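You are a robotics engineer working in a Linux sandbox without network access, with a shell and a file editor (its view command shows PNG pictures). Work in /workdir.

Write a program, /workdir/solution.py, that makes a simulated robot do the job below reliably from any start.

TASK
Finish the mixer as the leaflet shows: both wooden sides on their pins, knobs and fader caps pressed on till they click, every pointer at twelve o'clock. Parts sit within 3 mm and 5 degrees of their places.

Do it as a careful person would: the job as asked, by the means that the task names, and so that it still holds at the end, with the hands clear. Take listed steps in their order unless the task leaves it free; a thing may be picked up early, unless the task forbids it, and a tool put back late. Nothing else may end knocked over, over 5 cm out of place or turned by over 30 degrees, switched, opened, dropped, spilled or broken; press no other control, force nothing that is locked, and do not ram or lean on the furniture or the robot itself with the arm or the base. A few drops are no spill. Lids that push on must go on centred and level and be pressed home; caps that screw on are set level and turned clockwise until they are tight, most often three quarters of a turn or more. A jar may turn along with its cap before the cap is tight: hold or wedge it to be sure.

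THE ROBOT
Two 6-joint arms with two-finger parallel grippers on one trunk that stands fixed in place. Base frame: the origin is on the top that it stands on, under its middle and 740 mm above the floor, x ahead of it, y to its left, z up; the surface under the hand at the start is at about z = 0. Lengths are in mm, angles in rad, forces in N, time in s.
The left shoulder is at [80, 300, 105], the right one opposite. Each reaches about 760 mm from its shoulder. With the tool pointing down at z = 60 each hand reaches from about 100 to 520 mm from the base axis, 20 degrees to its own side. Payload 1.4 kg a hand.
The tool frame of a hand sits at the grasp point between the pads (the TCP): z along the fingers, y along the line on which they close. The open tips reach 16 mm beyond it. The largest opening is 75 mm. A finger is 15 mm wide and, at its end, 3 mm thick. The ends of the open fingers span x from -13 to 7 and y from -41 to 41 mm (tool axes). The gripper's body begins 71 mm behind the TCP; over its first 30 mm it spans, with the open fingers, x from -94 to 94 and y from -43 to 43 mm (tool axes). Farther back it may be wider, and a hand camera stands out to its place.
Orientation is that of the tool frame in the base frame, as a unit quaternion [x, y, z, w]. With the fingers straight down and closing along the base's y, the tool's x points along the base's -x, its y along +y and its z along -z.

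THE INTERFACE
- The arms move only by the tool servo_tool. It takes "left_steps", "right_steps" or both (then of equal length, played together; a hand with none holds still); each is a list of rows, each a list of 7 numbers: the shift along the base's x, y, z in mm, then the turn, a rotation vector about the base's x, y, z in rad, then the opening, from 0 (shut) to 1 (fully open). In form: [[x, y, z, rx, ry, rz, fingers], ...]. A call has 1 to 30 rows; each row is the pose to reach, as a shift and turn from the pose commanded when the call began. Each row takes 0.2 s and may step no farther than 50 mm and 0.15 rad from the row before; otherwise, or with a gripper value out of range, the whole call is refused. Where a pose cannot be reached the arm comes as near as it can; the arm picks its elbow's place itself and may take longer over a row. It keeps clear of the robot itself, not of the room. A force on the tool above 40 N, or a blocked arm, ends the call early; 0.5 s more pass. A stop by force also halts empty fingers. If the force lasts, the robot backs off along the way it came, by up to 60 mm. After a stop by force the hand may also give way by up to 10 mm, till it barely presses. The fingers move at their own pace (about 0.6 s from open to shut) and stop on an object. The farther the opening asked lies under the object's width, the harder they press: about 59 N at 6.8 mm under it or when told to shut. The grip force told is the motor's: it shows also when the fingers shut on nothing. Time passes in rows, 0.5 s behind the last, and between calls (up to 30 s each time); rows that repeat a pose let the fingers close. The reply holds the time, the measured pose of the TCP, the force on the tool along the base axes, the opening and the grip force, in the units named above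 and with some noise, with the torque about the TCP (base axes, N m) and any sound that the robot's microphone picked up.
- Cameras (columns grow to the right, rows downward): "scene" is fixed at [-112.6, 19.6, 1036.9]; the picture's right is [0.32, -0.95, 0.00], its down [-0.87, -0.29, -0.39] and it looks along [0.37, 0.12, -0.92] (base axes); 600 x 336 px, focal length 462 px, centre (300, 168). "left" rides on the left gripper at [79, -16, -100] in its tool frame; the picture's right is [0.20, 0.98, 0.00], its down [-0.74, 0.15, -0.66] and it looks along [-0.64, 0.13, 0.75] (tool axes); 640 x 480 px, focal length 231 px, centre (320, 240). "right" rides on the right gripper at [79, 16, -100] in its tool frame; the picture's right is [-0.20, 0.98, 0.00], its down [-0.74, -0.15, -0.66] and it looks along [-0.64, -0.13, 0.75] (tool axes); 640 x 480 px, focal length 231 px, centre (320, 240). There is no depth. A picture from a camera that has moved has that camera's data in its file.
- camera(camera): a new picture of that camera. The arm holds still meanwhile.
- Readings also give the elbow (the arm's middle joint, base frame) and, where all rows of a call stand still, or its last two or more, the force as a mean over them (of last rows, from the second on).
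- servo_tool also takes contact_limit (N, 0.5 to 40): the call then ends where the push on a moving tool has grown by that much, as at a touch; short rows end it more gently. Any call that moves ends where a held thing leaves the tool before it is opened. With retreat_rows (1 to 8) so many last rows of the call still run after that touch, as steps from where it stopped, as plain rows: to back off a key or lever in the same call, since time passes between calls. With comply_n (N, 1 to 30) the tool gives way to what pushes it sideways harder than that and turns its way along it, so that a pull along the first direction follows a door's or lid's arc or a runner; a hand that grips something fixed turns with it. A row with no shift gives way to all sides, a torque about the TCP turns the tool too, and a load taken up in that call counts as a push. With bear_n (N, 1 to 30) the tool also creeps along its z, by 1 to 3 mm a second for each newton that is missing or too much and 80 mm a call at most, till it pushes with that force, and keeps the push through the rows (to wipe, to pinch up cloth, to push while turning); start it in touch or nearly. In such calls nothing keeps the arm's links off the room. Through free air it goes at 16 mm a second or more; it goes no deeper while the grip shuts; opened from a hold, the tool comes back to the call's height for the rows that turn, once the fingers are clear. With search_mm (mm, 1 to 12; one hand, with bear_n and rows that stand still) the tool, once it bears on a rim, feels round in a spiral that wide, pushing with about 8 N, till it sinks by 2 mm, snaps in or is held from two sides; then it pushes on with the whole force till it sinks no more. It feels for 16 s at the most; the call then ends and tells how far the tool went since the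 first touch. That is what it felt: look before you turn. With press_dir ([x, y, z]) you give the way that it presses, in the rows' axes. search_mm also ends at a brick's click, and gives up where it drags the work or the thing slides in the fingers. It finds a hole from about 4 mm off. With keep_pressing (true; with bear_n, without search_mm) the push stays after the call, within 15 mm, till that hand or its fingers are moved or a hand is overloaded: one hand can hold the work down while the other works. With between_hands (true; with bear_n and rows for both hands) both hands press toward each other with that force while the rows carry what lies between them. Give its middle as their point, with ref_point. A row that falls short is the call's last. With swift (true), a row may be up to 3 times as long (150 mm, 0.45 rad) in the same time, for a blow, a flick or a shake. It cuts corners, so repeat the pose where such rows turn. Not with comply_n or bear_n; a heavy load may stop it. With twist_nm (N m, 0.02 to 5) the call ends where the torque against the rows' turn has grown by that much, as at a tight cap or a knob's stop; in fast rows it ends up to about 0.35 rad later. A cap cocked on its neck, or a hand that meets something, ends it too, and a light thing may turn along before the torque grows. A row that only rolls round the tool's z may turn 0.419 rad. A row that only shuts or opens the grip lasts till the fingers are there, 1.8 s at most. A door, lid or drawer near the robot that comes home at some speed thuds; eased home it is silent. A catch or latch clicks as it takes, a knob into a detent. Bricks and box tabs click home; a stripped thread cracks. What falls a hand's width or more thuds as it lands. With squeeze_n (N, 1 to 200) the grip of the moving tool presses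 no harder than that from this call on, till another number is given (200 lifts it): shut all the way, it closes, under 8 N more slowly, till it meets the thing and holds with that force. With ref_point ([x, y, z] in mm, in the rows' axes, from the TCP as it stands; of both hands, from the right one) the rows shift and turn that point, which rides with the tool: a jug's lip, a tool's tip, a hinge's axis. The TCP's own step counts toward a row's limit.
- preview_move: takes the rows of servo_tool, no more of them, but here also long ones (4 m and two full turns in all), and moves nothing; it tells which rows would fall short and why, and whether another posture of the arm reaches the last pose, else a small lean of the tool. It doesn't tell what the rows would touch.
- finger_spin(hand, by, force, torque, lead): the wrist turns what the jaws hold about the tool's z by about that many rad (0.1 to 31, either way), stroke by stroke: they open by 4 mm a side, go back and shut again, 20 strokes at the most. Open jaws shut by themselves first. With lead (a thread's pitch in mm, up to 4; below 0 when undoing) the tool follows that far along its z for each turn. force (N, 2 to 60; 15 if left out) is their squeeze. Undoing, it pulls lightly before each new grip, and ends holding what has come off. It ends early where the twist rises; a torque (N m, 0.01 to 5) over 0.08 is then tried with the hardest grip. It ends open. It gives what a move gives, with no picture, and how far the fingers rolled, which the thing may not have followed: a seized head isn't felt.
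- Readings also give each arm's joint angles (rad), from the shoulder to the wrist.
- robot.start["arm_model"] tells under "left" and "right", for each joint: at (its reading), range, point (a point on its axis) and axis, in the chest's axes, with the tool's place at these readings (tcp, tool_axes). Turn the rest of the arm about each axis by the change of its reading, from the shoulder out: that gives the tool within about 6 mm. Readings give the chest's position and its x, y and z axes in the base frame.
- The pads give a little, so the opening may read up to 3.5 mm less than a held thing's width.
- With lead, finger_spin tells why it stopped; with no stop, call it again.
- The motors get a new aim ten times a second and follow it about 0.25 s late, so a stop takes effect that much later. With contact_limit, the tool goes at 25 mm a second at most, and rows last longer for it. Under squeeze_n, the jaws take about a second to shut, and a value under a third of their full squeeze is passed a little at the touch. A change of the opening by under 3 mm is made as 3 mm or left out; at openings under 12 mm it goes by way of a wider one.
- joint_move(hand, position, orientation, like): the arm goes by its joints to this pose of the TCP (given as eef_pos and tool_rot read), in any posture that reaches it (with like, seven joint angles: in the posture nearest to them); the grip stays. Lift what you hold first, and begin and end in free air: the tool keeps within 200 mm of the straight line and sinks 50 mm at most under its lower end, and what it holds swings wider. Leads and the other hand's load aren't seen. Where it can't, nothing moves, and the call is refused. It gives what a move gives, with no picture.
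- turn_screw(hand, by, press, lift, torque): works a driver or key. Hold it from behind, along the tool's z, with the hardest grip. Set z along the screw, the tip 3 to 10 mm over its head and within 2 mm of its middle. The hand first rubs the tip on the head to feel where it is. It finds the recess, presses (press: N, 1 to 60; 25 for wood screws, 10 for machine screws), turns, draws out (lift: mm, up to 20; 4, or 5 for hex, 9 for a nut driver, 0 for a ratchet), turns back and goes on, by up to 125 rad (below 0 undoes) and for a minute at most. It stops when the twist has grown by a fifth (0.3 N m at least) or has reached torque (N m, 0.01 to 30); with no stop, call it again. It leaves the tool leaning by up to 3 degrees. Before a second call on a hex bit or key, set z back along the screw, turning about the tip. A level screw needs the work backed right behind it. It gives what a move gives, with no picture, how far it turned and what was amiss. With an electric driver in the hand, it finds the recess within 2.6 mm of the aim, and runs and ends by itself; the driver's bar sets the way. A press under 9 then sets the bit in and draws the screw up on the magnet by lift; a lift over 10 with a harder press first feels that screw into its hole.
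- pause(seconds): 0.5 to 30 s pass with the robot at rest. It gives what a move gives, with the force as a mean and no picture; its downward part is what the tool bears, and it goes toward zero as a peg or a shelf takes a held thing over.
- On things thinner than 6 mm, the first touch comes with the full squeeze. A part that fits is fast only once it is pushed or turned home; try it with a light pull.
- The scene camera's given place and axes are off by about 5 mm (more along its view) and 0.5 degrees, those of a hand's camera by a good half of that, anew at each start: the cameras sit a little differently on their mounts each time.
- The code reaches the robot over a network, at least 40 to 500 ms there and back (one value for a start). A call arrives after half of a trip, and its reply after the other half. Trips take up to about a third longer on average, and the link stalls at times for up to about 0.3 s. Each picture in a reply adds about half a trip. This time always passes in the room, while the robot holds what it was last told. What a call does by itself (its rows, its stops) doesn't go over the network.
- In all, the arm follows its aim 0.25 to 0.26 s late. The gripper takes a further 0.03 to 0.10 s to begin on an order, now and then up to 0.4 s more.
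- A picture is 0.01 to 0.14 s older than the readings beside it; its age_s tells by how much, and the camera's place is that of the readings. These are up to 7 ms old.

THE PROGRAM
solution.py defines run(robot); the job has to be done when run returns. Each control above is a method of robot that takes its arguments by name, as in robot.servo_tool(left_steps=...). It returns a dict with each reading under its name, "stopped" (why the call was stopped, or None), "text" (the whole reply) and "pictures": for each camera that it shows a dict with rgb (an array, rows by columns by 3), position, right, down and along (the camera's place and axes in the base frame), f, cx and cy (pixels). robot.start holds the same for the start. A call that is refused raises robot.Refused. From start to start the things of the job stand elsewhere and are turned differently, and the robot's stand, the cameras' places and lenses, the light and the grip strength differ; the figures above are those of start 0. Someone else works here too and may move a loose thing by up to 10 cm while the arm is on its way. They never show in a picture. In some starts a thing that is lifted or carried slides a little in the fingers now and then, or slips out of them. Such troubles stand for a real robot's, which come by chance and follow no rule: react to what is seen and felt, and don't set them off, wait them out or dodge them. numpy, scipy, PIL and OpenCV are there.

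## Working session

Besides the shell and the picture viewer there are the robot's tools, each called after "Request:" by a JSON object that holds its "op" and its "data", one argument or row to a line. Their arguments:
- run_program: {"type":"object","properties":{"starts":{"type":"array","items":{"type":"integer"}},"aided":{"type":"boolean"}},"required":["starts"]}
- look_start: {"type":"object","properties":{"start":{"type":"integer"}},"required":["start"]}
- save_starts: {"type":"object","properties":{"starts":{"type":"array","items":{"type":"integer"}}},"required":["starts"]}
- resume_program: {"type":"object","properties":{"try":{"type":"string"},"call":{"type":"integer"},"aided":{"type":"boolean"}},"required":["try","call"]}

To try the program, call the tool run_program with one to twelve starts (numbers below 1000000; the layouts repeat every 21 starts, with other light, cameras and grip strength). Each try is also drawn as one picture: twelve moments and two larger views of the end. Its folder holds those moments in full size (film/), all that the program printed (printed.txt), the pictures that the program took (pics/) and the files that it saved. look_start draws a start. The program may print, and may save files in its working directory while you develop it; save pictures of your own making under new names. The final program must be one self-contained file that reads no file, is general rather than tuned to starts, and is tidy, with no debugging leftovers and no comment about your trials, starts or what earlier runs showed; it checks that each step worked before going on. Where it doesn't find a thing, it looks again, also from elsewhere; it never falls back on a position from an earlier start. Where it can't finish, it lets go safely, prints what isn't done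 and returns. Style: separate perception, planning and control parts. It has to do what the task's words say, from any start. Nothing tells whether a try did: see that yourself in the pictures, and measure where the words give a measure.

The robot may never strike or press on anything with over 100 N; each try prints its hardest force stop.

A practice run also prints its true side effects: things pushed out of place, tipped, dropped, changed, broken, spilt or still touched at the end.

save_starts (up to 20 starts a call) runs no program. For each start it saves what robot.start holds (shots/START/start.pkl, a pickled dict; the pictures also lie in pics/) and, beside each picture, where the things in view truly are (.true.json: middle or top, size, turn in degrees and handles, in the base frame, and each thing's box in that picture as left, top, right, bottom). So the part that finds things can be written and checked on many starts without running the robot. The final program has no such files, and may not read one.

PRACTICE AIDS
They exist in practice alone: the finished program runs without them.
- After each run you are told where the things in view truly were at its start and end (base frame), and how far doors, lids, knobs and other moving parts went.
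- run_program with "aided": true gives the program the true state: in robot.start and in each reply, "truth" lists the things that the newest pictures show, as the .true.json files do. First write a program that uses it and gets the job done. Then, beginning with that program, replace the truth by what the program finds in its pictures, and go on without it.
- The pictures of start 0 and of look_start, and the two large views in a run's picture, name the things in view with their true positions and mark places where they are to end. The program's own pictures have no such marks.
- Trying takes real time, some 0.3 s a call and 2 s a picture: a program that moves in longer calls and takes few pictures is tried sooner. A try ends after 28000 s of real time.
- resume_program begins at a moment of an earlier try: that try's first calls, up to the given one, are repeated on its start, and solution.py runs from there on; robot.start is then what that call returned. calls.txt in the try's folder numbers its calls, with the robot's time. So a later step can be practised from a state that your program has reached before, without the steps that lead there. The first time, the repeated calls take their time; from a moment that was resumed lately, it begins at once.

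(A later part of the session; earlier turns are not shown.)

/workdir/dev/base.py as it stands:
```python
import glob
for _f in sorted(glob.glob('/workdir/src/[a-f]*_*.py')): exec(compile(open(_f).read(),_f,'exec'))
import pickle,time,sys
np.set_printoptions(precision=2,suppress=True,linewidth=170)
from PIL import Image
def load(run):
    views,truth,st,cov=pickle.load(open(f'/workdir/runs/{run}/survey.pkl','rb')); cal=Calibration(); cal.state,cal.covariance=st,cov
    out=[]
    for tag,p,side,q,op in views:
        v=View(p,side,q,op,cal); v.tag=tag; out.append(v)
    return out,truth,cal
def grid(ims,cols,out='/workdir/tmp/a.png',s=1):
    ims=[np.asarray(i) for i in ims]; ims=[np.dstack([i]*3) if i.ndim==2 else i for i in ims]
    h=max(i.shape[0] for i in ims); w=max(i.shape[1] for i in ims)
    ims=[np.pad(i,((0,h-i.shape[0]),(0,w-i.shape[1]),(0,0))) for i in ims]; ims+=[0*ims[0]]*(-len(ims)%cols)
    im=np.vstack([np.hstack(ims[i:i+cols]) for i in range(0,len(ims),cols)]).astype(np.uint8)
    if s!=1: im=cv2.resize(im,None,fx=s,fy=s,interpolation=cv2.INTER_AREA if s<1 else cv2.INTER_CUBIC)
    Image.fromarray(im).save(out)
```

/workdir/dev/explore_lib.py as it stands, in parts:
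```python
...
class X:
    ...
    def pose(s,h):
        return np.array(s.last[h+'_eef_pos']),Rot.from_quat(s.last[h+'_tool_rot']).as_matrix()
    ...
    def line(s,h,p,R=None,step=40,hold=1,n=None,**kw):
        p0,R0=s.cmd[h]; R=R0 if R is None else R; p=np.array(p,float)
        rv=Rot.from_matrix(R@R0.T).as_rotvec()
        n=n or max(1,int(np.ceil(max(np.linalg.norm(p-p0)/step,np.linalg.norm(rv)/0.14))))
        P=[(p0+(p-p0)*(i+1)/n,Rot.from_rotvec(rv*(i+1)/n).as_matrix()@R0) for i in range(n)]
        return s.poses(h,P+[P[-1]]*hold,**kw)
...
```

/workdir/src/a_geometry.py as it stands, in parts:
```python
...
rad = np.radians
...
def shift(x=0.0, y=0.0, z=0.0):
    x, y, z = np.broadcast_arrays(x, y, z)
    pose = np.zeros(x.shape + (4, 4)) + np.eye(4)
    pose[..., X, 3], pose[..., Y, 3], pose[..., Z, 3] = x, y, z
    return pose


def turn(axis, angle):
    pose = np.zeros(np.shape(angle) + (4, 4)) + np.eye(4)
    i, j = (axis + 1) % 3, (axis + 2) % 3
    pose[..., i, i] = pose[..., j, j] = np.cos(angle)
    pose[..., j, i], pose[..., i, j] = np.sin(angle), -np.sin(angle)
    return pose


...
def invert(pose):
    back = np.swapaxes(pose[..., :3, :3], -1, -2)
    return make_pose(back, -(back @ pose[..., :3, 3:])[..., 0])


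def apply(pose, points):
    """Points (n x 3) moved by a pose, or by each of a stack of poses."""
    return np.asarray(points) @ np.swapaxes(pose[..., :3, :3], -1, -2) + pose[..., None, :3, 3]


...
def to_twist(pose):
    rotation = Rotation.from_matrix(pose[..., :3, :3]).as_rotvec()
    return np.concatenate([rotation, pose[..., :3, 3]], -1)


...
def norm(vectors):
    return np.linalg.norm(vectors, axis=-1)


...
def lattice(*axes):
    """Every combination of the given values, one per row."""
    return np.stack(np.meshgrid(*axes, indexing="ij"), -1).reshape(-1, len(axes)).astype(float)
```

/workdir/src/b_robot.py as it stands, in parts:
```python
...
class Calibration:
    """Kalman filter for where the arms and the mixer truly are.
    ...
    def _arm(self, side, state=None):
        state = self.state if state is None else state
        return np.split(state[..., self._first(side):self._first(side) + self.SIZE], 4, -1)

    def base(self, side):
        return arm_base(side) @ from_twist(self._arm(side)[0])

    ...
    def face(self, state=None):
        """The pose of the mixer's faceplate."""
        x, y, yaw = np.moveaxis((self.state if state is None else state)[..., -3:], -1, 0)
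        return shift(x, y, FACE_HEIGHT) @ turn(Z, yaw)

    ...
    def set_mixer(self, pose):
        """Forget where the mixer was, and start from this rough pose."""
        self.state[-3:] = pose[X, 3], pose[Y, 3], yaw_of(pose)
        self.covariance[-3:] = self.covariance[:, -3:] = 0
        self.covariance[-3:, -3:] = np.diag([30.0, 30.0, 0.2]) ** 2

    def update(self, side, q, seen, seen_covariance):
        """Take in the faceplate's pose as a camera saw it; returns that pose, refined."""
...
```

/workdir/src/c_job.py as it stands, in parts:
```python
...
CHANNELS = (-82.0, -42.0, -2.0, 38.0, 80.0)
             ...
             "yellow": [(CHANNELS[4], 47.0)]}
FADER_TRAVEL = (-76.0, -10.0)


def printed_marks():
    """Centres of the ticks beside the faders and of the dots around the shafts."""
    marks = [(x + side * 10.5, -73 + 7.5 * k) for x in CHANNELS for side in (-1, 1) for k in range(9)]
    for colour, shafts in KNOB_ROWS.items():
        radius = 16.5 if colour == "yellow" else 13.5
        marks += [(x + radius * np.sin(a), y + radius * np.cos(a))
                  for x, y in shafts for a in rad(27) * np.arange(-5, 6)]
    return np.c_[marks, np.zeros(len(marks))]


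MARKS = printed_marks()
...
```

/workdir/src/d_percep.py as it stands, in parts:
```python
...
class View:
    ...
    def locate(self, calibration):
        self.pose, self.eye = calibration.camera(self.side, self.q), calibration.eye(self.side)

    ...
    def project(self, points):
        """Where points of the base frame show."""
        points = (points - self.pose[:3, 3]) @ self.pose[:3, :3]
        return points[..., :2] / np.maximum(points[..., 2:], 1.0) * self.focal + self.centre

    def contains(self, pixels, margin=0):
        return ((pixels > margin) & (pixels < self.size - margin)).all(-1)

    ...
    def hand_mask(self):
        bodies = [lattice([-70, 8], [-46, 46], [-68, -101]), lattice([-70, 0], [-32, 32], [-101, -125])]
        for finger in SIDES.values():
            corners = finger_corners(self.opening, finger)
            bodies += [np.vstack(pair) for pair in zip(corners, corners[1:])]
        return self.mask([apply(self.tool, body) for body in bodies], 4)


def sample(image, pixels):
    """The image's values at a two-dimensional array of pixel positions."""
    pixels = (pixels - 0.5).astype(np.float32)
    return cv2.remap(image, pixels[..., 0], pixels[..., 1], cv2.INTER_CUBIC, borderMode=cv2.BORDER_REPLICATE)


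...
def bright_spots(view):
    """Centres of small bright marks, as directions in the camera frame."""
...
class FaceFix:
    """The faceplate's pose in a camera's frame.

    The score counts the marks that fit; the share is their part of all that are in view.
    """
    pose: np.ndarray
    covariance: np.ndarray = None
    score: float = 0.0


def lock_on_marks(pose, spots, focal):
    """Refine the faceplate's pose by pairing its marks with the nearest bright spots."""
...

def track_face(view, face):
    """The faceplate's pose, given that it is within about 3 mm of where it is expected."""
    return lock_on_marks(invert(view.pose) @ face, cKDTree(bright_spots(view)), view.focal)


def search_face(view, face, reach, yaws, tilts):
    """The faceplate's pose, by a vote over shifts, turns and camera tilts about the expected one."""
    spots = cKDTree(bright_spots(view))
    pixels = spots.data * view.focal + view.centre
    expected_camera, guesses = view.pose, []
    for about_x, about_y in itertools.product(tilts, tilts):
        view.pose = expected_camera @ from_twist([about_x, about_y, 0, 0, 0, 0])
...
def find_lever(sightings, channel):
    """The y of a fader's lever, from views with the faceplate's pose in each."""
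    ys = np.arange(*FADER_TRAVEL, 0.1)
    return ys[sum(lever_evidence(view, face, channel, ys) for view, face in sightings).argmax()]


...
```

```bash
cd /workdir; ls runs/013_start2 runs/013_start2/pics | head -20; cat runs/013_start2/printed.txt | head -30; cat runs/013_start9/printed.txt | head -30; cat runs/013_start2/pics/004_left.json 2>/dev/null | head -30
```

```text
runs/013_start2:
calls.txt
film
film.png
pics
printed.txt
solution.py
survey.pkl

runs/013_start2/pics:
000_left.json
000_left.png
000_right.json
000_right.png
000_scene.json
000_scene.png
005_left.json
005_left.png
008_left.json
008_left.png
left 117
[  0.     0.52 190.     0.     0.  ] 0 140 [ 22.94 -28.37  -9.64   6.35   3.87   9.21] 0.4
[ -0.7    0.87 300.    50.    50.  ] 5 113 [-5.82  5.54 -3.74  0.07 -0.91 -4.32] 0.31
[ -0.7    0.52 190.    50.    50.  ] 147 147 [-0.69 -3.18 -2.53  1.24  0.16 -0.23] 0.03
[ -0.7    0.87 190.   -50.    50.  ] 129 129 [ 0.2   0.12  1.18 -0.03  0.83 -0.09] 0.03
[  0.     0.87 300.   -50.    50.  ] 91 91 [ 1.13  3.34 -0.55  0.26 -0.97 -0.11] 0.03
[  0.7    0.87 190.    50.    50.  ] 107 107 [ 2.47  0.55  3.42 -0.87 -0.11  0.49] 0.03
[  0.7    0.52 240.   -50.     0.  ] 123 123 [ 0.19 -0.03  0.15 -0.31  0.14  0.16] 0.03
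[  0.7    0.87 300.   -50.    50.  ] 65 65 [-1.09  0.1  -0.5  -0.18  0.04 -0.45] 0.03
right 217
[  0.     0.26 190.     0.     0.  ] 0 111 [-31.9   10.6  -26.66   0.5    2.23   0.75] 0.23
[ -1.4    0.87 190.    50.   -50.  ] 75 75 [ 7.18 -2.92  3.66  0.4   0.31  0.26] 0.02
[  0.     0.87 300.   -50.    50.  ] 11 13 [-14.42 -21.12 -24.07  45.41 -11.7   -1.74] 0.19
[  0.     0.87 190.   -50.     0.  ] 40 40 [-5.69 -2.71 -3.81  0.53  0.3  -1.69] 0.26
[  0.     0.87 190.    50.   -50.  ] 78 78 [ 2.17 -2.28  4.65 -0.8   0.08  0.48] 0.02
[  0.     0.87 300.     0.   -50.  ] 34 34 [-9.69  1.1  -3.58  0.47 -0.94 -2.4 ] 0.19
[  0.7    0.87 300.    50.     0.  ] 65 65 [-0.96 -0.65  0.42  0.24 -0.81  0.31] 0.02
[  1.4    0.87 190.   -50.    50.  ] 73 73 [ 0.68  1.31  3.54 -1.03 -0.21  0.06] 0.02
left 6
[  0.     0.87 240.     0.    50.  ] 0 96 [  0.3  -68.47  -7.75  11.27  -9.06  23.88] 0.22
[  0.     0.87 300.    50.    50.  ] 90 90 [-0.58  2.82 -2.89 -0.71 -2.12 -0.65] 0.03
[  0.     0.87 300.     0.    50.  ] 77 77 [-1.38 -0.65  0.87 -0.33  0.22 -0.07] 0.03
[  0.     0.87 240.   -50.    50.  ] 73 73 [ 0.21 -1.49 -0.21 -0.04 -0.41  0.41] 0.03
[  0.     0.87 240.   -50.    50.  ] 75 75 [ 0.21 -1.75 -0.61  0.24 -0.3   0.98] 0.03
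[  0.     0.87 240.   -50.    50.  ] 80 80 [-0.76  1.07 -0.85  0.33 -1.13 -0.59] 0.03
[  0.     0.87 300.   -50.    50.  ] 62 62 [ 0.03  0.81  1.44 -0.    0.59  0.32] 0.03
[  0.     0.87 300.   -50.     0.  ] 92 92 [-0.29  2.08 -0.01 -0.16 -0.27  0.  ] 0.03
right 222
[  0.   0. 190.   0.   0.] 0 154 [ 36.11 -25.03  25.11  16.64  13.46  -5.68] 0.27
[ -1.4    0.52 190.   -50.     0.  ] 47 117 [-1.95 11.16 -6.52  2.31 -5.51  1.41] 0.25
[ -0.7    0.87 190.   -50.    50.  ] 103 103 [-8.02  3.84 -0.7  -1.37 -1.34 -1.38] 0.02
[  0.     0.87 240.     0.    50.  ] 94 94 [-5.88  0.07  1.62 -0.85  3.2  -0.45] 0.02
[  0.     0.87 190.     0.     0.  ] 67 67 [10.52 -4.98  0.13  1.02 -5.7   2.65] 0.02
[  0.     0.87 240.   -50.   -50.  ] 82 82 [ 2.41 15.06  2.48 -1.71  4.6  -0.99] 0.03
[  1.4   0.  190.  -50.   50. ] 148 148 [-2.74 -8.25 -1.07 -1.32  1.12 -0.73] 0.02
[  1.4    0.87 190.    50.    50.  ] 99 99 [-6.51  1.73  3.4  -2.17  1.85 -0.24] 0.02
```

```bash
cd /workdir; cat > tmp/c9.py <<'E'
exec(open('/workdir/dev/base.py').read())
for s,sides in ((9,[-1]),(9,[1,-1]),(2,[1,-1]),(0,[1,-1]),(1,[1,-1])):
    V,T,cal0=load(f'013_start{s}'); tr=[t for t in T if t['name']=='mixer'][0]
    cal=Calibration(); cal.set_mixer(shift(*tr['centre'])@turn(Z,rad(tr['yaw']))); print('start',s,sides)
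    for side in sides:
      for n,v in enumerate([v for v in V if v.tag=='cal' and v.side==side]):
        v.locate(cal); fix=track_face(v,cal.face()); s0=fix.score
        f2=search_face(v,cal.face(),40,rad(np.arange(-6,7,2)),rad([-5,-2.5,0,2.5,5]))
        if f2.score>fix.score: fix=f2
        px=v.project(apply(v.pose@fix.pose,MARKS)); k=v.contains(px,2); k[k]=~v.hand_mask()[tuple(px[k].astype(int).T[::-1])]
        e=to_twist(invert(cal.face())@v.pose@fix.pose)
        print(side,round(s0),round(fix.score),k.sum(),e*[1e3,1e3,1e3,1,1,1],v.q)
        if fix.score>20: cal.update(v.side,v.q,fix.pose,fix.covariance)
      print(np.array(cal._arm(side))*1e3)
    print(cal.state[-3:-1]-tr['centre'][:2],np.degrees(cal.state[-1])-tr['yaw'])
E
python3 tmp/c9.py
```

```text
start 9 [-1]
-1 0 154 170 [ 36.21 -24.88  33.24  11.17   5.97  -5.68] [-0.41  0.34  1.4   1.41  0.    0.02]
-1 59 117 139 [-12.02  13.68  -9.71  -1.23  -6.52   1.78] [-0.24 -0.22  1.96  1.39 -0.52 -1.54]
-1 103 103 189 [-6.56  2.9  -1.59 -1.24 -0.06 -0.66] [ 0.46 -0.5   2.27  1.35 -0.87 -1.53]
-1 94 94 189 [-5.9   0.12  1.57 -0.89  3.25 -0.47] [ 0.11 -1.    2.4   0.93 -0.37 -0.34]
-1 67 123 187 [ 9.62 -4.89  0.22  0.98  1.81  2.68] [-0.45 -0.8   2.48  0.59  0.05  0.04]
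-1 82 82 189 [-1.9   6.66  4.24 -1.43  1.17 -1.  ] [-1.23 -0.9   2.36  1.01  0.6   0.62]
-1 148 148 168 [ 0.52 -0.34 -1.42  0.48 -0.44 -0.06] [ 0.05 -0.06  1.86  1.35  0.    0.96]
-1 99 99 122 [ 0.82  1.39  0.15 -0.27  0.45 -0.09] [-0.64  0.12  1.78  1.34  0.87  1.69]
[[   -0.19   -10.68    17.09   225.6   -223.94 -7188.16]
 [   16.6      1.05   -19.22    65.31    -3.32   -24.15]
 [    0.       0.85     0.91     2.15    11.12     0.  ]
 [   -2.25     5.21     7.21  -829.64 -1014.43 -6714.85]]
[-7.87  8.04] 2.2913239628564384
start 9 [1, -1]
1 0 96 189 [  0.3  -68.47  -7.75  11.27  -9.06  23.88] [-1.17  0.93  0.55  0.79 -0.03 -0.03]
1 90 90 189 [-0.58  2.82 -2.89 -0.71 -2.12 -0.65] [-1.08  0.74  0.77  0.77 -0.1  -0.09]
1 77 77 189 [-1.38 -0.65  0.87 -0.33  0.22 -0.07] [-1.17  0.61  1.    0.66 -0.03 -0.03]
1 73 73 189 [ 0.22 -1.48 -0.2  -0.04 -0.41  0.41] [-1.26  0.78  0.82  0.67  0.04  0.03]
1 75 75 189 [ 0.21 -1.75 -0.61  0.24 -0.3   0.98] [-1.26  0.78  0.82  0.67  0.03  0.03]
1 80 80 189 [-0.76  1.07 -0.85  0.33 -1.13 -0.59] [-1.26  0.79  0.81  0.68  0.04  0.03]
1 62 62 189 [ 0.03  0.81  1.44 -0.    0.59  0.32] [-1.27  0.52  1.13  0.62  0.05  0.04]
1 92 92 189 [-0.29  2.08 -0.01 -0.16 -0.27  0.  ] [-1.3   0.82  0.62  0.83  0.07  0.06]
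[[  -0.39   -9.21    0.34  211.9  -144.81 -328.32]
 [  -0.02    6.41    3.07   47.29   22.44   -1.72]
 [   0.      0.42    0.24    1.66    0.29    0.  ]
 [   0.46    0.8     0.83  -27.52   15.86  -35.21]]
-1 4 154 170 [ 36.11 -25.03  25.11  16.64  13.46  -5.68] [-0.41  0.34  1.4   1.41  0.    0.02]
-1 47 117 139 [-1.95 11.16 -6.52  2.31 -5.51  1.41] [-0.24 -0.22  1.96  1.39 -0.52 -1.54]
-1 103 103 189 [-8.02  3.84 -0.7  -1.37 -1.34 -1.38] [ 0.46 -0.5   2.27  1.35 -0.87 -1.53]
-1 94 94 189 [-5.88  0.07  1.62 -0.85  3.2  -0.45] [ 0.11 -1.    2.4   0.93 -0.37 -0.34]
-1 67 123 187 [ 9.62 -4.89  0.25  1.01  1.8   2.68] [-0.45 -0.8   2.48  0.59  0.05  0.04]
-1 82 82 189 [-1.91  6.68  4.24 -1.43  1.15 -1.01] [-1.23 -0.9   2.36  1.01  0.6   0.62]
-1 148 148 168 [ 0.13 -0.36 -1.46  0.56 -0.42 -0.08] [ 0.05 -0.06  1.86  1.35  0.    0.96]
-1 99 99 122 [ 0.68  1.38  0.23 -0.21  0.44 -0.1 ] [-0.64  0.12  1.78  1.34  0.87  1.69]
[[   -0.46   -10.74    -0.55  1011.63  2046.68 -7350.99]
 [   -0.82     1.2    -19.81    65.87    -3.28   -24.14]
 [    0.       0.84     0.9      2.01    10.98     0.  ]
 [   -2.11     5.26     7.21  -783.28 -1005.   -6718.07]]
[-10.79   1.52] 0.28611387452855297
start 2 [1, -1]
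1 0 140 168 [ 22.94 -28.37  -9.64   6.35   3.87   9.21] [-1.01  0.6   1.03  1.   -0.01 -0.01]
1 5 113 189 [-5.82  5.54 -3.74  0.07 -0.91 -4.32] [-0.41  0.36  1.27  1.23 -0.84 -1.19]
1 147 147 178 [-0.69 -3.18 -2.53  1.24  0.16 -0.23] [-0.79  0.77  0.73  1.32 -0.41 -0.86]
1 129 129 189 [ 0.2   0.12  1.18 -0.03  0.83 -0.09] [-0.8   0.12  1.82  0.58 -0.67 -0.71]
1 91 91 189 [ 1.13  3.34 -0.55  0.26 -0.97 -0.11] [-1.1  -0.49  2.16  0.6   0.05  0.04]
1 107 107 140 [ 2.47  0.55  3.42 -0.87 -0.11  0.49] [-1.07  0.23  1.72  0.47  0.54  0.53]
1 123 123 189 [ 0.19 -0.03  0.15 -0.31  0.14  0.16] [-1.25  0.56  0.91  1.34  0.41  0.85]
1 65 65 189 [-1.09  0.1  -0.5  -0.18  0.04 -0.45] [-1.61  0.04  1.67  1.11  0.82  1.13]
[[    0.36   -17.29     2.82   104.62    54.4  -1513.92]
 [    2.6      7.38     0.71    22.09   -19.09    10.68]
 [    0.       0.66     0.27     2.1     10.83     0.  ]
 [    4.95    -0.74     2.37 -2266.04 -1497.2   1445.12]]
-1 111 111 165 [-31.9   10.6  -26.66   0.5    2.23   0.75] [0.54 0.12 1.63 1.14 0.01 0.02]
-1 75 75 106 [ 7.18 -2.92  3.66  0.4   0.31  0.26] [ 0.79  0.11  1.78  1.31 -0.87 -1.65]
-1 11 13 189 [-14.42 -21.12 -24.07  45.41 -11.7   -1.74] [ 1.44 -0.89  2.23  1.15 -0.63 -0.66]
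-1 40 40 189 [-5.69 -2.71 -3.81  0.53  0.3  -1.69] [ 0.72 -0.85  2.49  0.64 -0.11 -0.1 ]
-1 78 78 150 [ 2.17 -2.28  4.65 -0.8   0.08  0.48] [ 0.17 -0.51  2.36  0.46  0.3   0.27]
-1 34 34 189 [-9.69  1.1  -3.58  0.47 -0.94 -2.4 ] [-0.26 -0.99  2.24  1.2   0.59  0.6 ]
-1 65 65 185 [-0.96 -0.65  0.42  0.24 -0.81  0.31] [-0.25 -0.1   1.78  1.4   0.87  1.49]
-1 73 73 121 [ 0.68  1.31  3.54 -1.03 -0.21  0.06] [0.32 0.07 1.83 1.33 0.87 1.68]
[[   -1.08   -12.08     7.13 -1450.34  -379.74  -868.71]
 [    7.07    -4.3     -6.01   -23.99    -8.51    23.62]
 [    0.       1.25     2.08     0.11     2.18     0.  ]
 [    1.81    -1.33    -3.74   930.42  -684.69  -321.11]]
[1.32 0.82] 0.1791268021486303
start 0 [1, -1]
1 5 143 160 [-25.92  29.36 -15.14  -9.87   2.03  -0.14] [-0.61  0.34  1.36  1.19 -0.   -0.02]
1 0 82 100 [  9.97 -15.59   6.46   6.5    2.46   0.21] [-0.43  0.27  1.59  1.32 -0.87 -1.62]
1 131 131 189 [ 2.79  2.95 -1.88 -0.4  -0.39  0.36] [ 0.09 -0.35  1.98  1.34 -0.86 -1.34]
1 100 100 123 [ 1.39  0.85 -3.37  0.79  0.57  0.09] [-0.44 -0.07  2.03  0.55 -0.63 -0.67]
1 11 99 189 [-8.44  7.4  -0.32  0.1  -0.45 -3.74] [-0.48 -0.9   2.41  0.78 -0.11 -0.1 ]
1 96 96 114 [ 3.93 -2.06  2.92 -0.35 -0.85  0.99] [-0.68 -0.22  2.17  0.49  0.55  0.54]
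1 116 116 189 [-3.83 -3.26  3.3  -1.18 -0.93 -0.47] [-1.24 -0.45  2.16  1.13  0.83  1.17]
1 101 101 126 [-2.24  1.55  1.14 -0.67  0.13 -0.47] [-0.82  0.29  1.56  1.31  0.87  1.6 ]
[[   -0.09    -5.59     7.08  -299.99   -52.71 -1048.46]
 [    5.26    -6.99    -2.89   -30.76    -6.1     28.34]
 [    0.       1.01    -0.05     4.06    16.8      0.  ]
 [   -2.89     0.       2.03 -2297.06 -1039.4   1062.8 ]]
-1 0 115 148 [-79.31 -59.91  -9.89  19.96  -9.57 -10.97] [0.89 0.53 1.13 0.96 0.01 0.02]
-1 35 35 189 [ -4.91 -10.    -9.06   2.81   3.24  -1.55] [ 1.49 -0.03  1.73  1.11 -0.82 -1.14]
-1 98 98 189 [ 2.22  4.52 -2.52  1.08 -0.67 -0.99] [ 1.12  0.76  0.72  1.32 -0.41 -0.84]
-1 85 85 103 [ 2.97  1.93 -1.   -1.91  0.31  0.18] [ 0.95  0.2   1.75  0.47 -0.54 -0.52]
-1 71 71 189 [ 6.47 -7.03  1.84  0.37 -0.83 -1.03] [ 0.94 -0.55  2.19  0.64 -0.02 -0.02]
-1 114 114 163 [ 0.11 -5.47 -2.05  1.01 -0.75 -0.9 ] [0.76 0.19 1.75 0.54 0.62 0.63]
-1 130 130 177 [-4.35 -0.36 -2.26 -1.11  0.15  0.72] [0.67 0.74 0.76 1.32 0.42 0.87]
-1 72 72 189 [-2.22 -3.07  3.06  0.8  -2.44 -1.91] [ 0.37 -0.05  1.76  1.06  0.81  1.08]
[[   11.42   -12.14    11.05 -1485.1  -1114.74   972.42]
 [   10.22     0.83     5.13   -92.58   -12.2      5.22]
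 [    0.       0.6      0.03     4.13    16.95     0.  ]
 [   -5.23    -2.87    -1.35 -1038.59 -1433.83 -2102.89]]
[13.04  4.68] 1.5101312654300614
start 1 [1, -1]
1 0 136 154 [-59.05  -5.95 -12.18  -7.93  -3.21   0.65] [-0.79  0.45  1.19  1.23 -0.01 -0.02]
1 0 78 97 [  5.52 -14.07   7.07   5.45   2.07  -0.29] [-0.63  0.42  1.38  1.35 -0.87 -1.59]
1 109 109 189 [ 4.02  9.97  2.54 -1.17  1.31 -1.65] [ 0.02 -0.07  1.76  1.41 -0.87 -1.51]
1 129 129 168 [ 0.77 -0.64 -2.13  0.79  1.09  0.32] [-0.49 -0.03  1.97  0.64 -0.71 -0.81]
1 0 100 189 [-6.47 12.29  6.56 -2.45  0.86 -4.16] [-0.79 -0.97  2.29  0.95 -0.01 -0.02]
1 126 126 181 [-2.37 -9.81 -1.47  1.26 -1.64  1.12] [-1.1  -0.09  2.03  0.62  0.69  0.77]
1 74 74 189 [-1.99 -4.79  2.76 -0.37  0.14  0.73] [-1.64 -0.09  1.78  1.4   0.87  1.5 ]
1 94 94 118 [-0.63  0.59  2.26 -0.11  0.55  0.08] [-0.99  0.35  1.5   1.31  0.87  1.58]
[[   -4.42   -23.27    -2.94  -252.17   -63.38   240.04]
 [   -4.94     3.81     0.28   -38.35    40.3     13.13]
 [    0.       1.55     0.87     1.91    11.9      0.  ]
 [   -1.44    -3.31    -1.24 -1716.15  -589.52  1100.26]]
-1 0 147 165 [ 74.53  77.73   7.02 -26.18  -7.91   7.4 ] [0.84 0.64 0.89 1.35 0.01 0.02]
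-1 87 87 103 [-4.29 -4.9   1.75  1.04 -2.95  1.51] [ 0.91  0.36  1.34  1.38 -0.52 -1.42]
-1 0 68 189 [-15.39  14.    -5.13  -4.68  -2.24   3.58] [ 1.6  -0.2   1.87  1.31 -0.86 -1.36]
-1 103 103 126 [ 0.23 -0.51 -1.41  1.9  -0.45 -0.33] [ 1.06  0.29  1.62  0.59 -0.64 -0.67]
-1 89 89 187 [ 4.03 -4.19  2.95 -0.15  0.33  0.38] [ 0.85 -0.44  2.34  0.37  0.01  0.01]
-1 108 108 142 [-0.68  2.44  0.78  0.85  0.07 -0.  ] [0.61 0.36 1.53 0.65 0.67 0.73]
-1 83 83 189 [-6.18 -0.16  2.7   0.82 -2.04 -0.55] [ 0.16 -0.21  1.88  1.27  0.85  1.31]
-1 116 116 140 [-3.69 -2.52 -2.63  1.12 -0.49 -0.18] [0.7  0.59 1.14 1.39 0.87 1.56]
[[   10.49   -31.04   -21.27  4396.24 -2135.13 -4490.3 ]
 [  -19.6     16.34    11.78    94.22    19.34   -14.27]
 [    0.       0.85     0.42     5.38    21.78     0.  ]
 [   -0.63    -2.51    -1.06  -340.99 -1684.49   347.07]]
[-8.06 -8.79] -2.505476506054606
```

```bash
cd /workdir; python3 - <<'E'
import re
p='src/d_percep.py'; s=open(p).read()
s=s.replace('''    """The faceplate's pose in a camera's frame.

    The score counts the marks that fit; the share is their part of all that are in view.
    """
''','''    """The faceplate's pose in a camera's frame. The score counts the marks that fit."""
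''')
s=s.replace('''def track_face(view, face):
    """The faceplate's pose, given that it is within about 3 mm of where it is expected."""
    return lock_on_marks(invert(view.pose) @ face, cKDTree(bright_spots(view)), view.focal)
''','''def track_face(view, face):
    """The faceplate's pose, given that it is within a few mm of where it is expected.

    The faders' ticks also fit when they are one place off, so those poses get their chance.
    """
    spots = cKDTree(bright_spots(view))
    fix = lock_on_marks(invert(view.pose) @ face, spots, view.focal)
    rivals = [lock_on_marks(fix.pose @ shift(y=step), spots, view.focal) for step in (-TICK_PITCH, TICK_PITCH)]
    rival = max(rivals, key=lambda other: other.score)
    return rival if rival.score > 1.1 * fix.score + 3 else fix
''')
open(p,'w').write(s)
p='src/c_job.py'; s=open(p).read()
s=s.replace("FADER_TRAVEL = (-76.0, -10.0)\n","FADER_TRAVEL = (-76.0, -10.0)\nTICK_PITCH = 7.5\n").replace("-73 + 7.5 * k","-73 + TICK_PITCH * k")
open(p,'w').write(s)
E
cat > tmp/l3.py <<'E'
exec(open('/workdir/dev/base.py').read())
ims=[]
for s in (0,1,2,3,4,6,9,16):
    V,T,cal=load(f'013_start{s}'); S=[]
    for v in V:
        if v.tag!='cal': continue
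        f=track_face(v,cal.face())
        if f.score>40: S.append((v,v.pose@f.pose))
    ys=[find_lever(S,c) for c in CHANNELS]
    each=np.array([[find_lever([x],c) for c in CHANNELS] for x in S])
    print(s,len(S),np.array(ys),'halves',np.array([find_lever(S[::2],c) for c in CHANNELS])-ys,np.array([find_lever(S[1::2],c) for c in CHANNELS])-ys)
    v,F=min(S,key=lambda x: norm(apply(invert(x[1]),x[0].pose[None,:3,3])[0]-[0,-43,100]))
    g=lattice(np.arange(-5,-85,-.25),np.arange(-100,100,.25),[1])[:,[1,0,2]]
    im=sample(v.rgb,v.project(apply(F,g)).reshape(320,800,2)).copy()
    for c,y in zip(CHANNELS,ys):
        for e in (-4,4): cv2.line(im,(int((c+100-8)*4),int((-5-y-e)*4)),(int((c+100-4)*4),int((-5-y-e)*4)),(255,0,0),1)
    ims.append(im)
grid(ims,2)
E
python3 tmp/l3.py
```

```text
0 15 [-29.4 -54.8 -39.9 -61.9 -35.9] halves [10.6  0.   0.2  0.   0. ] [ 0.1  5.7 -0.1 -0.1  0.1]
1 16 [-29.8 -54.8 -39.9 -61.8 -35.7] halves [-0.2 -0.2  0.1 -0.1 -0.1] [ 0.   0.  12.7  0.3  0. ]
2 14 [-41.5 -66.8 -39.4 -62.  -35.9] halves [-0.4 12.  -0.4  0.2  0.1] [22.6 23.   0.   0.  11.2]
3 3 [-29.9 -55.2 -40.1 -62.  -36. ] halves [ 0.   0.  -0.3  0.   0.1] [-46.1  22.9   0.2   0.   -0.1]
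4 4 [-29.7 -56.4 -40.2 -62.2 -36. ] halves [ 0.   0.8  0.2  0.  -0.1] [-46.3   0.   -0.1  -0.1   0.2]
6 7 [-27.2 -54.9 -39.5 -61.8 -34.7] halves [-15.4 -12.5  -0.1   0.   -3.7] [0.  0.  0.  0.1 0.2]
9 16 [-29.9 -54.8 -39.8 -61.8 -35.9] halves [0.  0.  0.  0.  0.1] [-11.4  -0.1   0.   -0.2  -0.2]
16 4 [-30.  -55.  -39.9 -15.5 -36. ] halves [ -0.2  -1.7  -0.6 -47.9  -3.7] [-10.9   0.1   0.  -34.2  -0.2]
```

View /workdir/tmp/a.png

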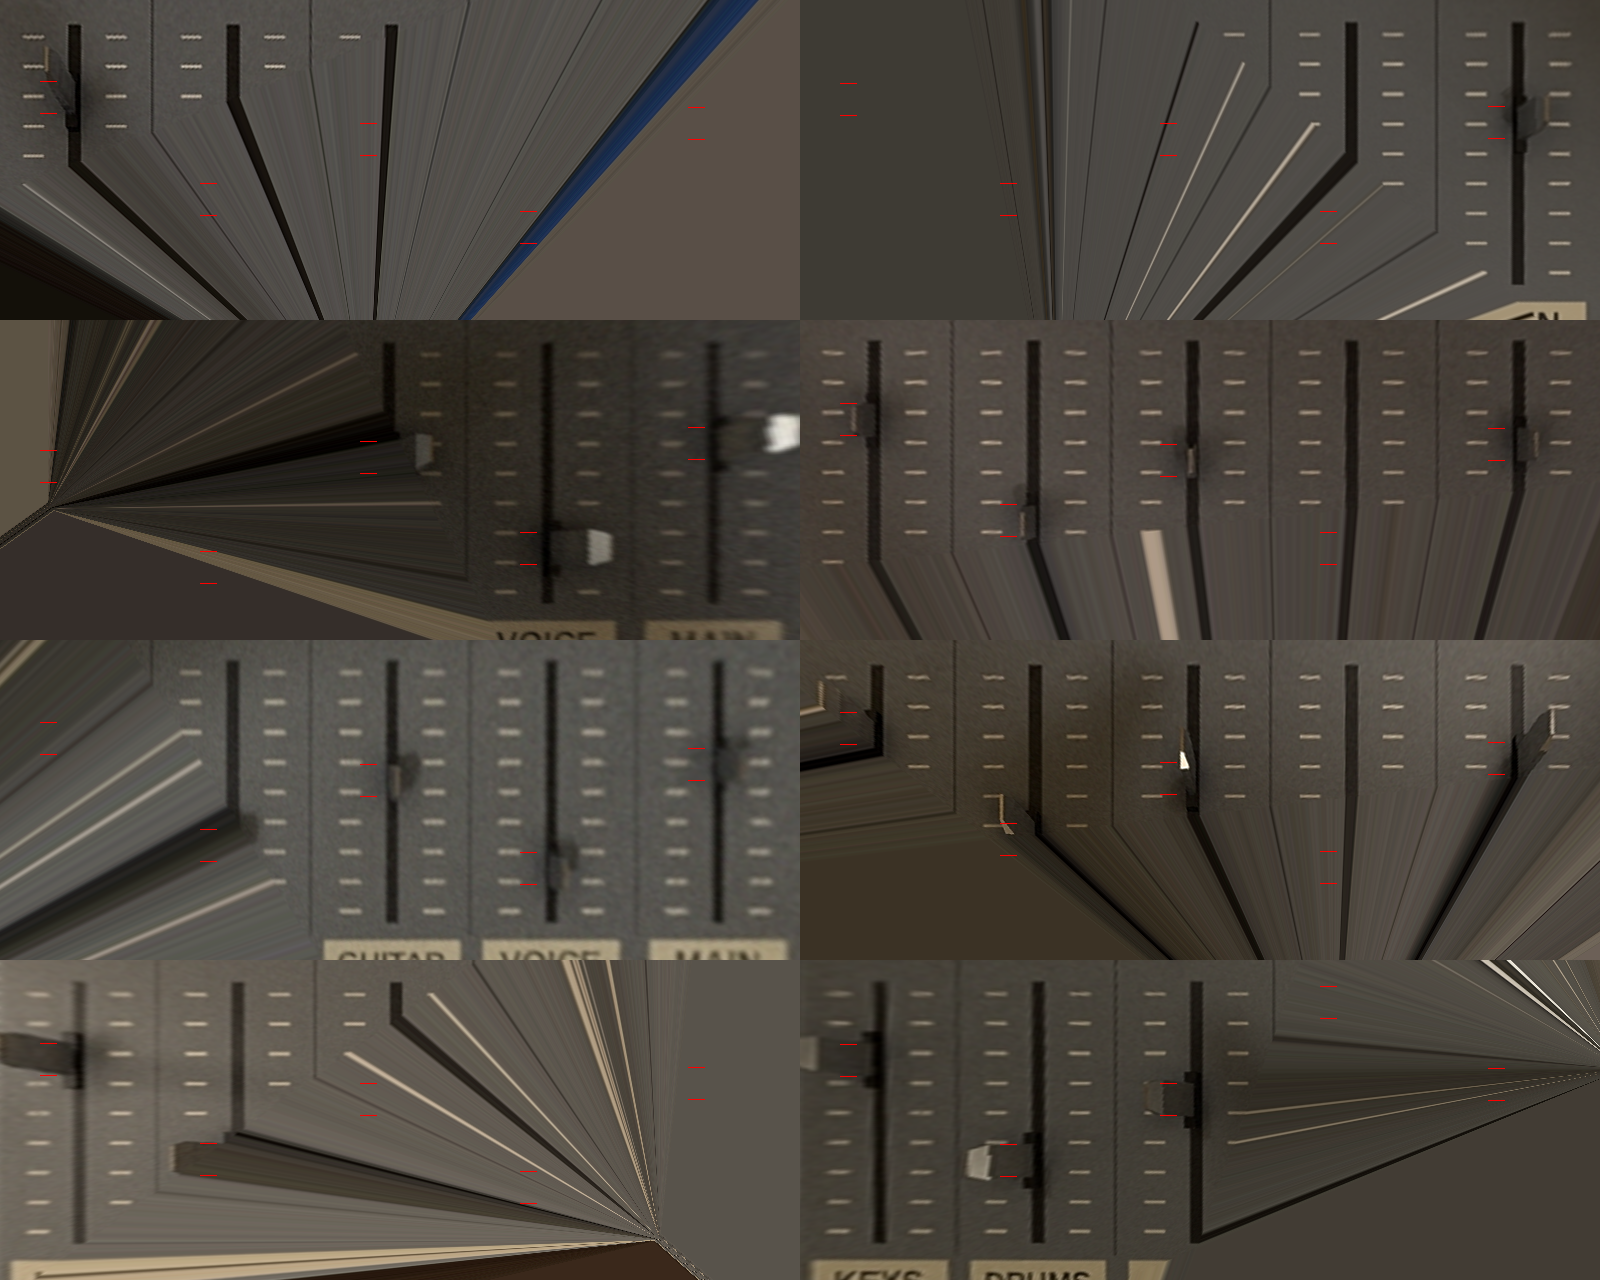

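```bash
cd /workdir; cat > tmp/l4.py <<'E'
exec(open('/workdir/dev/base.py').read())
def ev(view, face, channel, ys):
    camera = apply(invert(face), view.pose[None, :3, 3])[0]
    pixels = view.project(apply(face, lattice([channel], ys, [1.0])))
    light = np.log(sample(view.rgb.astype(np.float32).mean(2), pixels[None])[0].clip(0) + 15)
    step = ys[1] - ys[0]
    inside = view.contains(pixels, 2)
    inside[inside] = ~view.hand_mask()[tuple(pixels[inside].astype(int).T[::-1])]
    inside &= (ys > FADER_TRAVEL[0] + 1.5) & (ys < FADER_TRAVEL[1] - 1.5)
    sharpness = norm(np.gradient(pixels, axis=0)) / step
    rise = ndimage.gaussian_filter1d(light, 0.7 / step, order=1) / step * inside 
    overhang = (ys - camera[Y]) * min(1 / abs(channel - camera[X]), 8.5 / camera[Z])
    ends=[-end*np.interp(ys + end * (4 + np.maximum(end * overhang, 0)), ys, rise) for end in (-1,1)]
    return np.array(ends),overhang,sharpness
D={}
for s in (0,1,2,3,4,6,9,16):
    V,T,cal=load(f'013_start{s}'); S=[]
    for v in V:
        if v.tag=='high': continue
        f=track_face(v,cal.face())
        if f.score>40: S.append((v,v.pose@f.pose))
    ys=np.arange(*FADER_TRAVEL,.1)
    D[s]=[[ev(v,F,c,ys) for v,F in S] for c in CHANNELS]
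pickle.dump(D,open('tmp/lev.pkl','wb'))
E
python3 tmp/l4.py; cat > tmp/l5.py <<'E'
exec(open('/workdir/dev/base.py').read())
D=pickle.load(open('tmp/lev.pkl','rb')); ys=np.arange(*FADER_TRAVEL,.1); TR=[-30,-55,-40,-62,-36]
def a(e,o,s): return np.clip(e.min(0),0,None)*np.exp(-abs(o)/3)*s
def b(e,o,s): return np.sqrt(np.clip(e,0,.3).prod(0))*np.exp(-abs(o)/3)*s
def c(e,o,s): return np.sqrt(np.clip(e,0,.15).prod(0))*np.exp(-abs(o)/3)*s**2
def d(e,o,s): return np.sqrt(np.clip(e,0,1).prod(0))*np.exp(-abs(o)/4)*s**2
for f in (a,b,c,d):
    print(f.__name__)
    for s in D:
        out=[]
        for ch,t in zip(D[s],TR):
            E=sum(f(*x) for x in ch); y=ys[E.argmax()]; out.append(f'{y-t:5.1f}/{E[abs(ys-t)>2.5].max()/E[abs(ys-t)<1].max():.2f}')
        print('  ',s,len(ch),*out)
E
python3 tmp/l5.py
```

```text
a
   0 21   0.5/0.15   0.4/0.14   0.1/0.11   0.1/0.14   0.1/0.09
   1 21   0.4/0.15   0.2/0.15   0.2/0.11   0.1/0.14   0.1/0.13
   2 20  -0.1/0.16  -0.0/0.14   0.6/0.11  -0.1/0.14  -0.1/0.12
   3 6   0.1/0.09  -0.0/0.11  -0.1/0.05   0.3/0.08   0.1/0.08
   4 7   0.3/0.12  -0.1/0.18  -0.1/0.06  -0.0/0.09  -0.2/0.10
   6 8   0.3/0.38   0.3/0.59   0.4/0.16   0.2/0.10   0.7/0.26
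   9 20   0.2/0.03   0.2/0.06   0.1/0.05   0.2/0.05  -0.0/0.07
   16 7  -0.0/0.12   0.2/0.25   0.1/0.12  -0.7/0.16  -0.1/0.16
b
   0 21   0.4/0.31   0.2/0.26  -0.0/0.19  -0.0/0.22   0.1/0.15
   1 21   0.3/0.29   0.3/0.22   0.2/0.26  -0.0/0.15   0.1/0.25
   2 20  -0.0/0.29   0.1/0.20   0.6/0.16  -0.0/0.16   0.1/0.28
   3 6   0.1/0.09   0.1/0.13  -0.0/0.06   0.2/0.08   0.1/0.13
   4 7   0.4/0.16  -0.1/0.20  -0.1/0.10  -0.1/0.16  -0.1/0.23
   6 8   0.2/0.55   0.1/0.60   0.5/0.22   0.1/0.16   0.6/0.54
   9 20   0.2/0.11   0.2/0.16   0.2/0.13   0.2/0.13  -0.0/0.20
   16 7   0.1/0.18   0.1/0.44  -0.0/0.13  -0.6/0.22  -0.1/0.18
c
   0 21   0.2/0.31  -0.1/0.38  -0.0/0.24  -0.1/0.22   0.1/0.32
   1 21   0.4/0.42   0.4/0.26   0.2/0.24   0.1/0.22   0.1/0.22
   2 20  -0.0/0.43  -0.4/0.35   0.6/0.22  -0.3/0.24  -0.1/0.37
   3 6   0.1/0.17   0.3/0.19   0.1/0.10   0.2/0.10  -0.2/0.24
   4 7   0.8/0.24   0.3/0.40  -0.4/0.15  -0.2/0.30  -0.0/0.30
   6 8  -0.0/0.98  12.5/2.04   0.3/0.24  -0.1/0.22   0.5/0.62
   9 20   0.4/0.16   0.2/0.31   0.1/0.14   0.2/0.16  -0.0/0.22
   16 7  -0.4/0.23  -0.2/0.73  -0.5/0.41  -0.5/0.30  -0.1/0.23
d
   0 21   0.5/0.17   0.2/0.25   0.1/0.11   0.1/0.15   0.1/0.16
   1 21   0.3/0.30   0.2/0.22   0.1/0.19   0.1/0.14   0.2/0.16
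   2 20   0.1/0.29   0.1/0.23   0.6/0.11  -0.0/0.17   0.1/0.32
   3 6   0.1/0.10  -0.0/0.11  -0.0/0.05   0.1/0.07   0.1/0.13
   4 7   0.4/0.15  -0.2/0.25  -0.1/0.08  -0.2/0.24  -0.1/0.21
   6 8   2.8/1.01  12.5/1.19   0.4/0.16   0.2/0.12   0.7/0.69
   9 20   0.2/0.12   0.2/0.19   0.2/0.11   0.2/0.12   0.1/0.15
   16 7  -0.0/0.19   0.1/0.62   0.1/0.20  -0.7/0.25  -0.1/0.22
```

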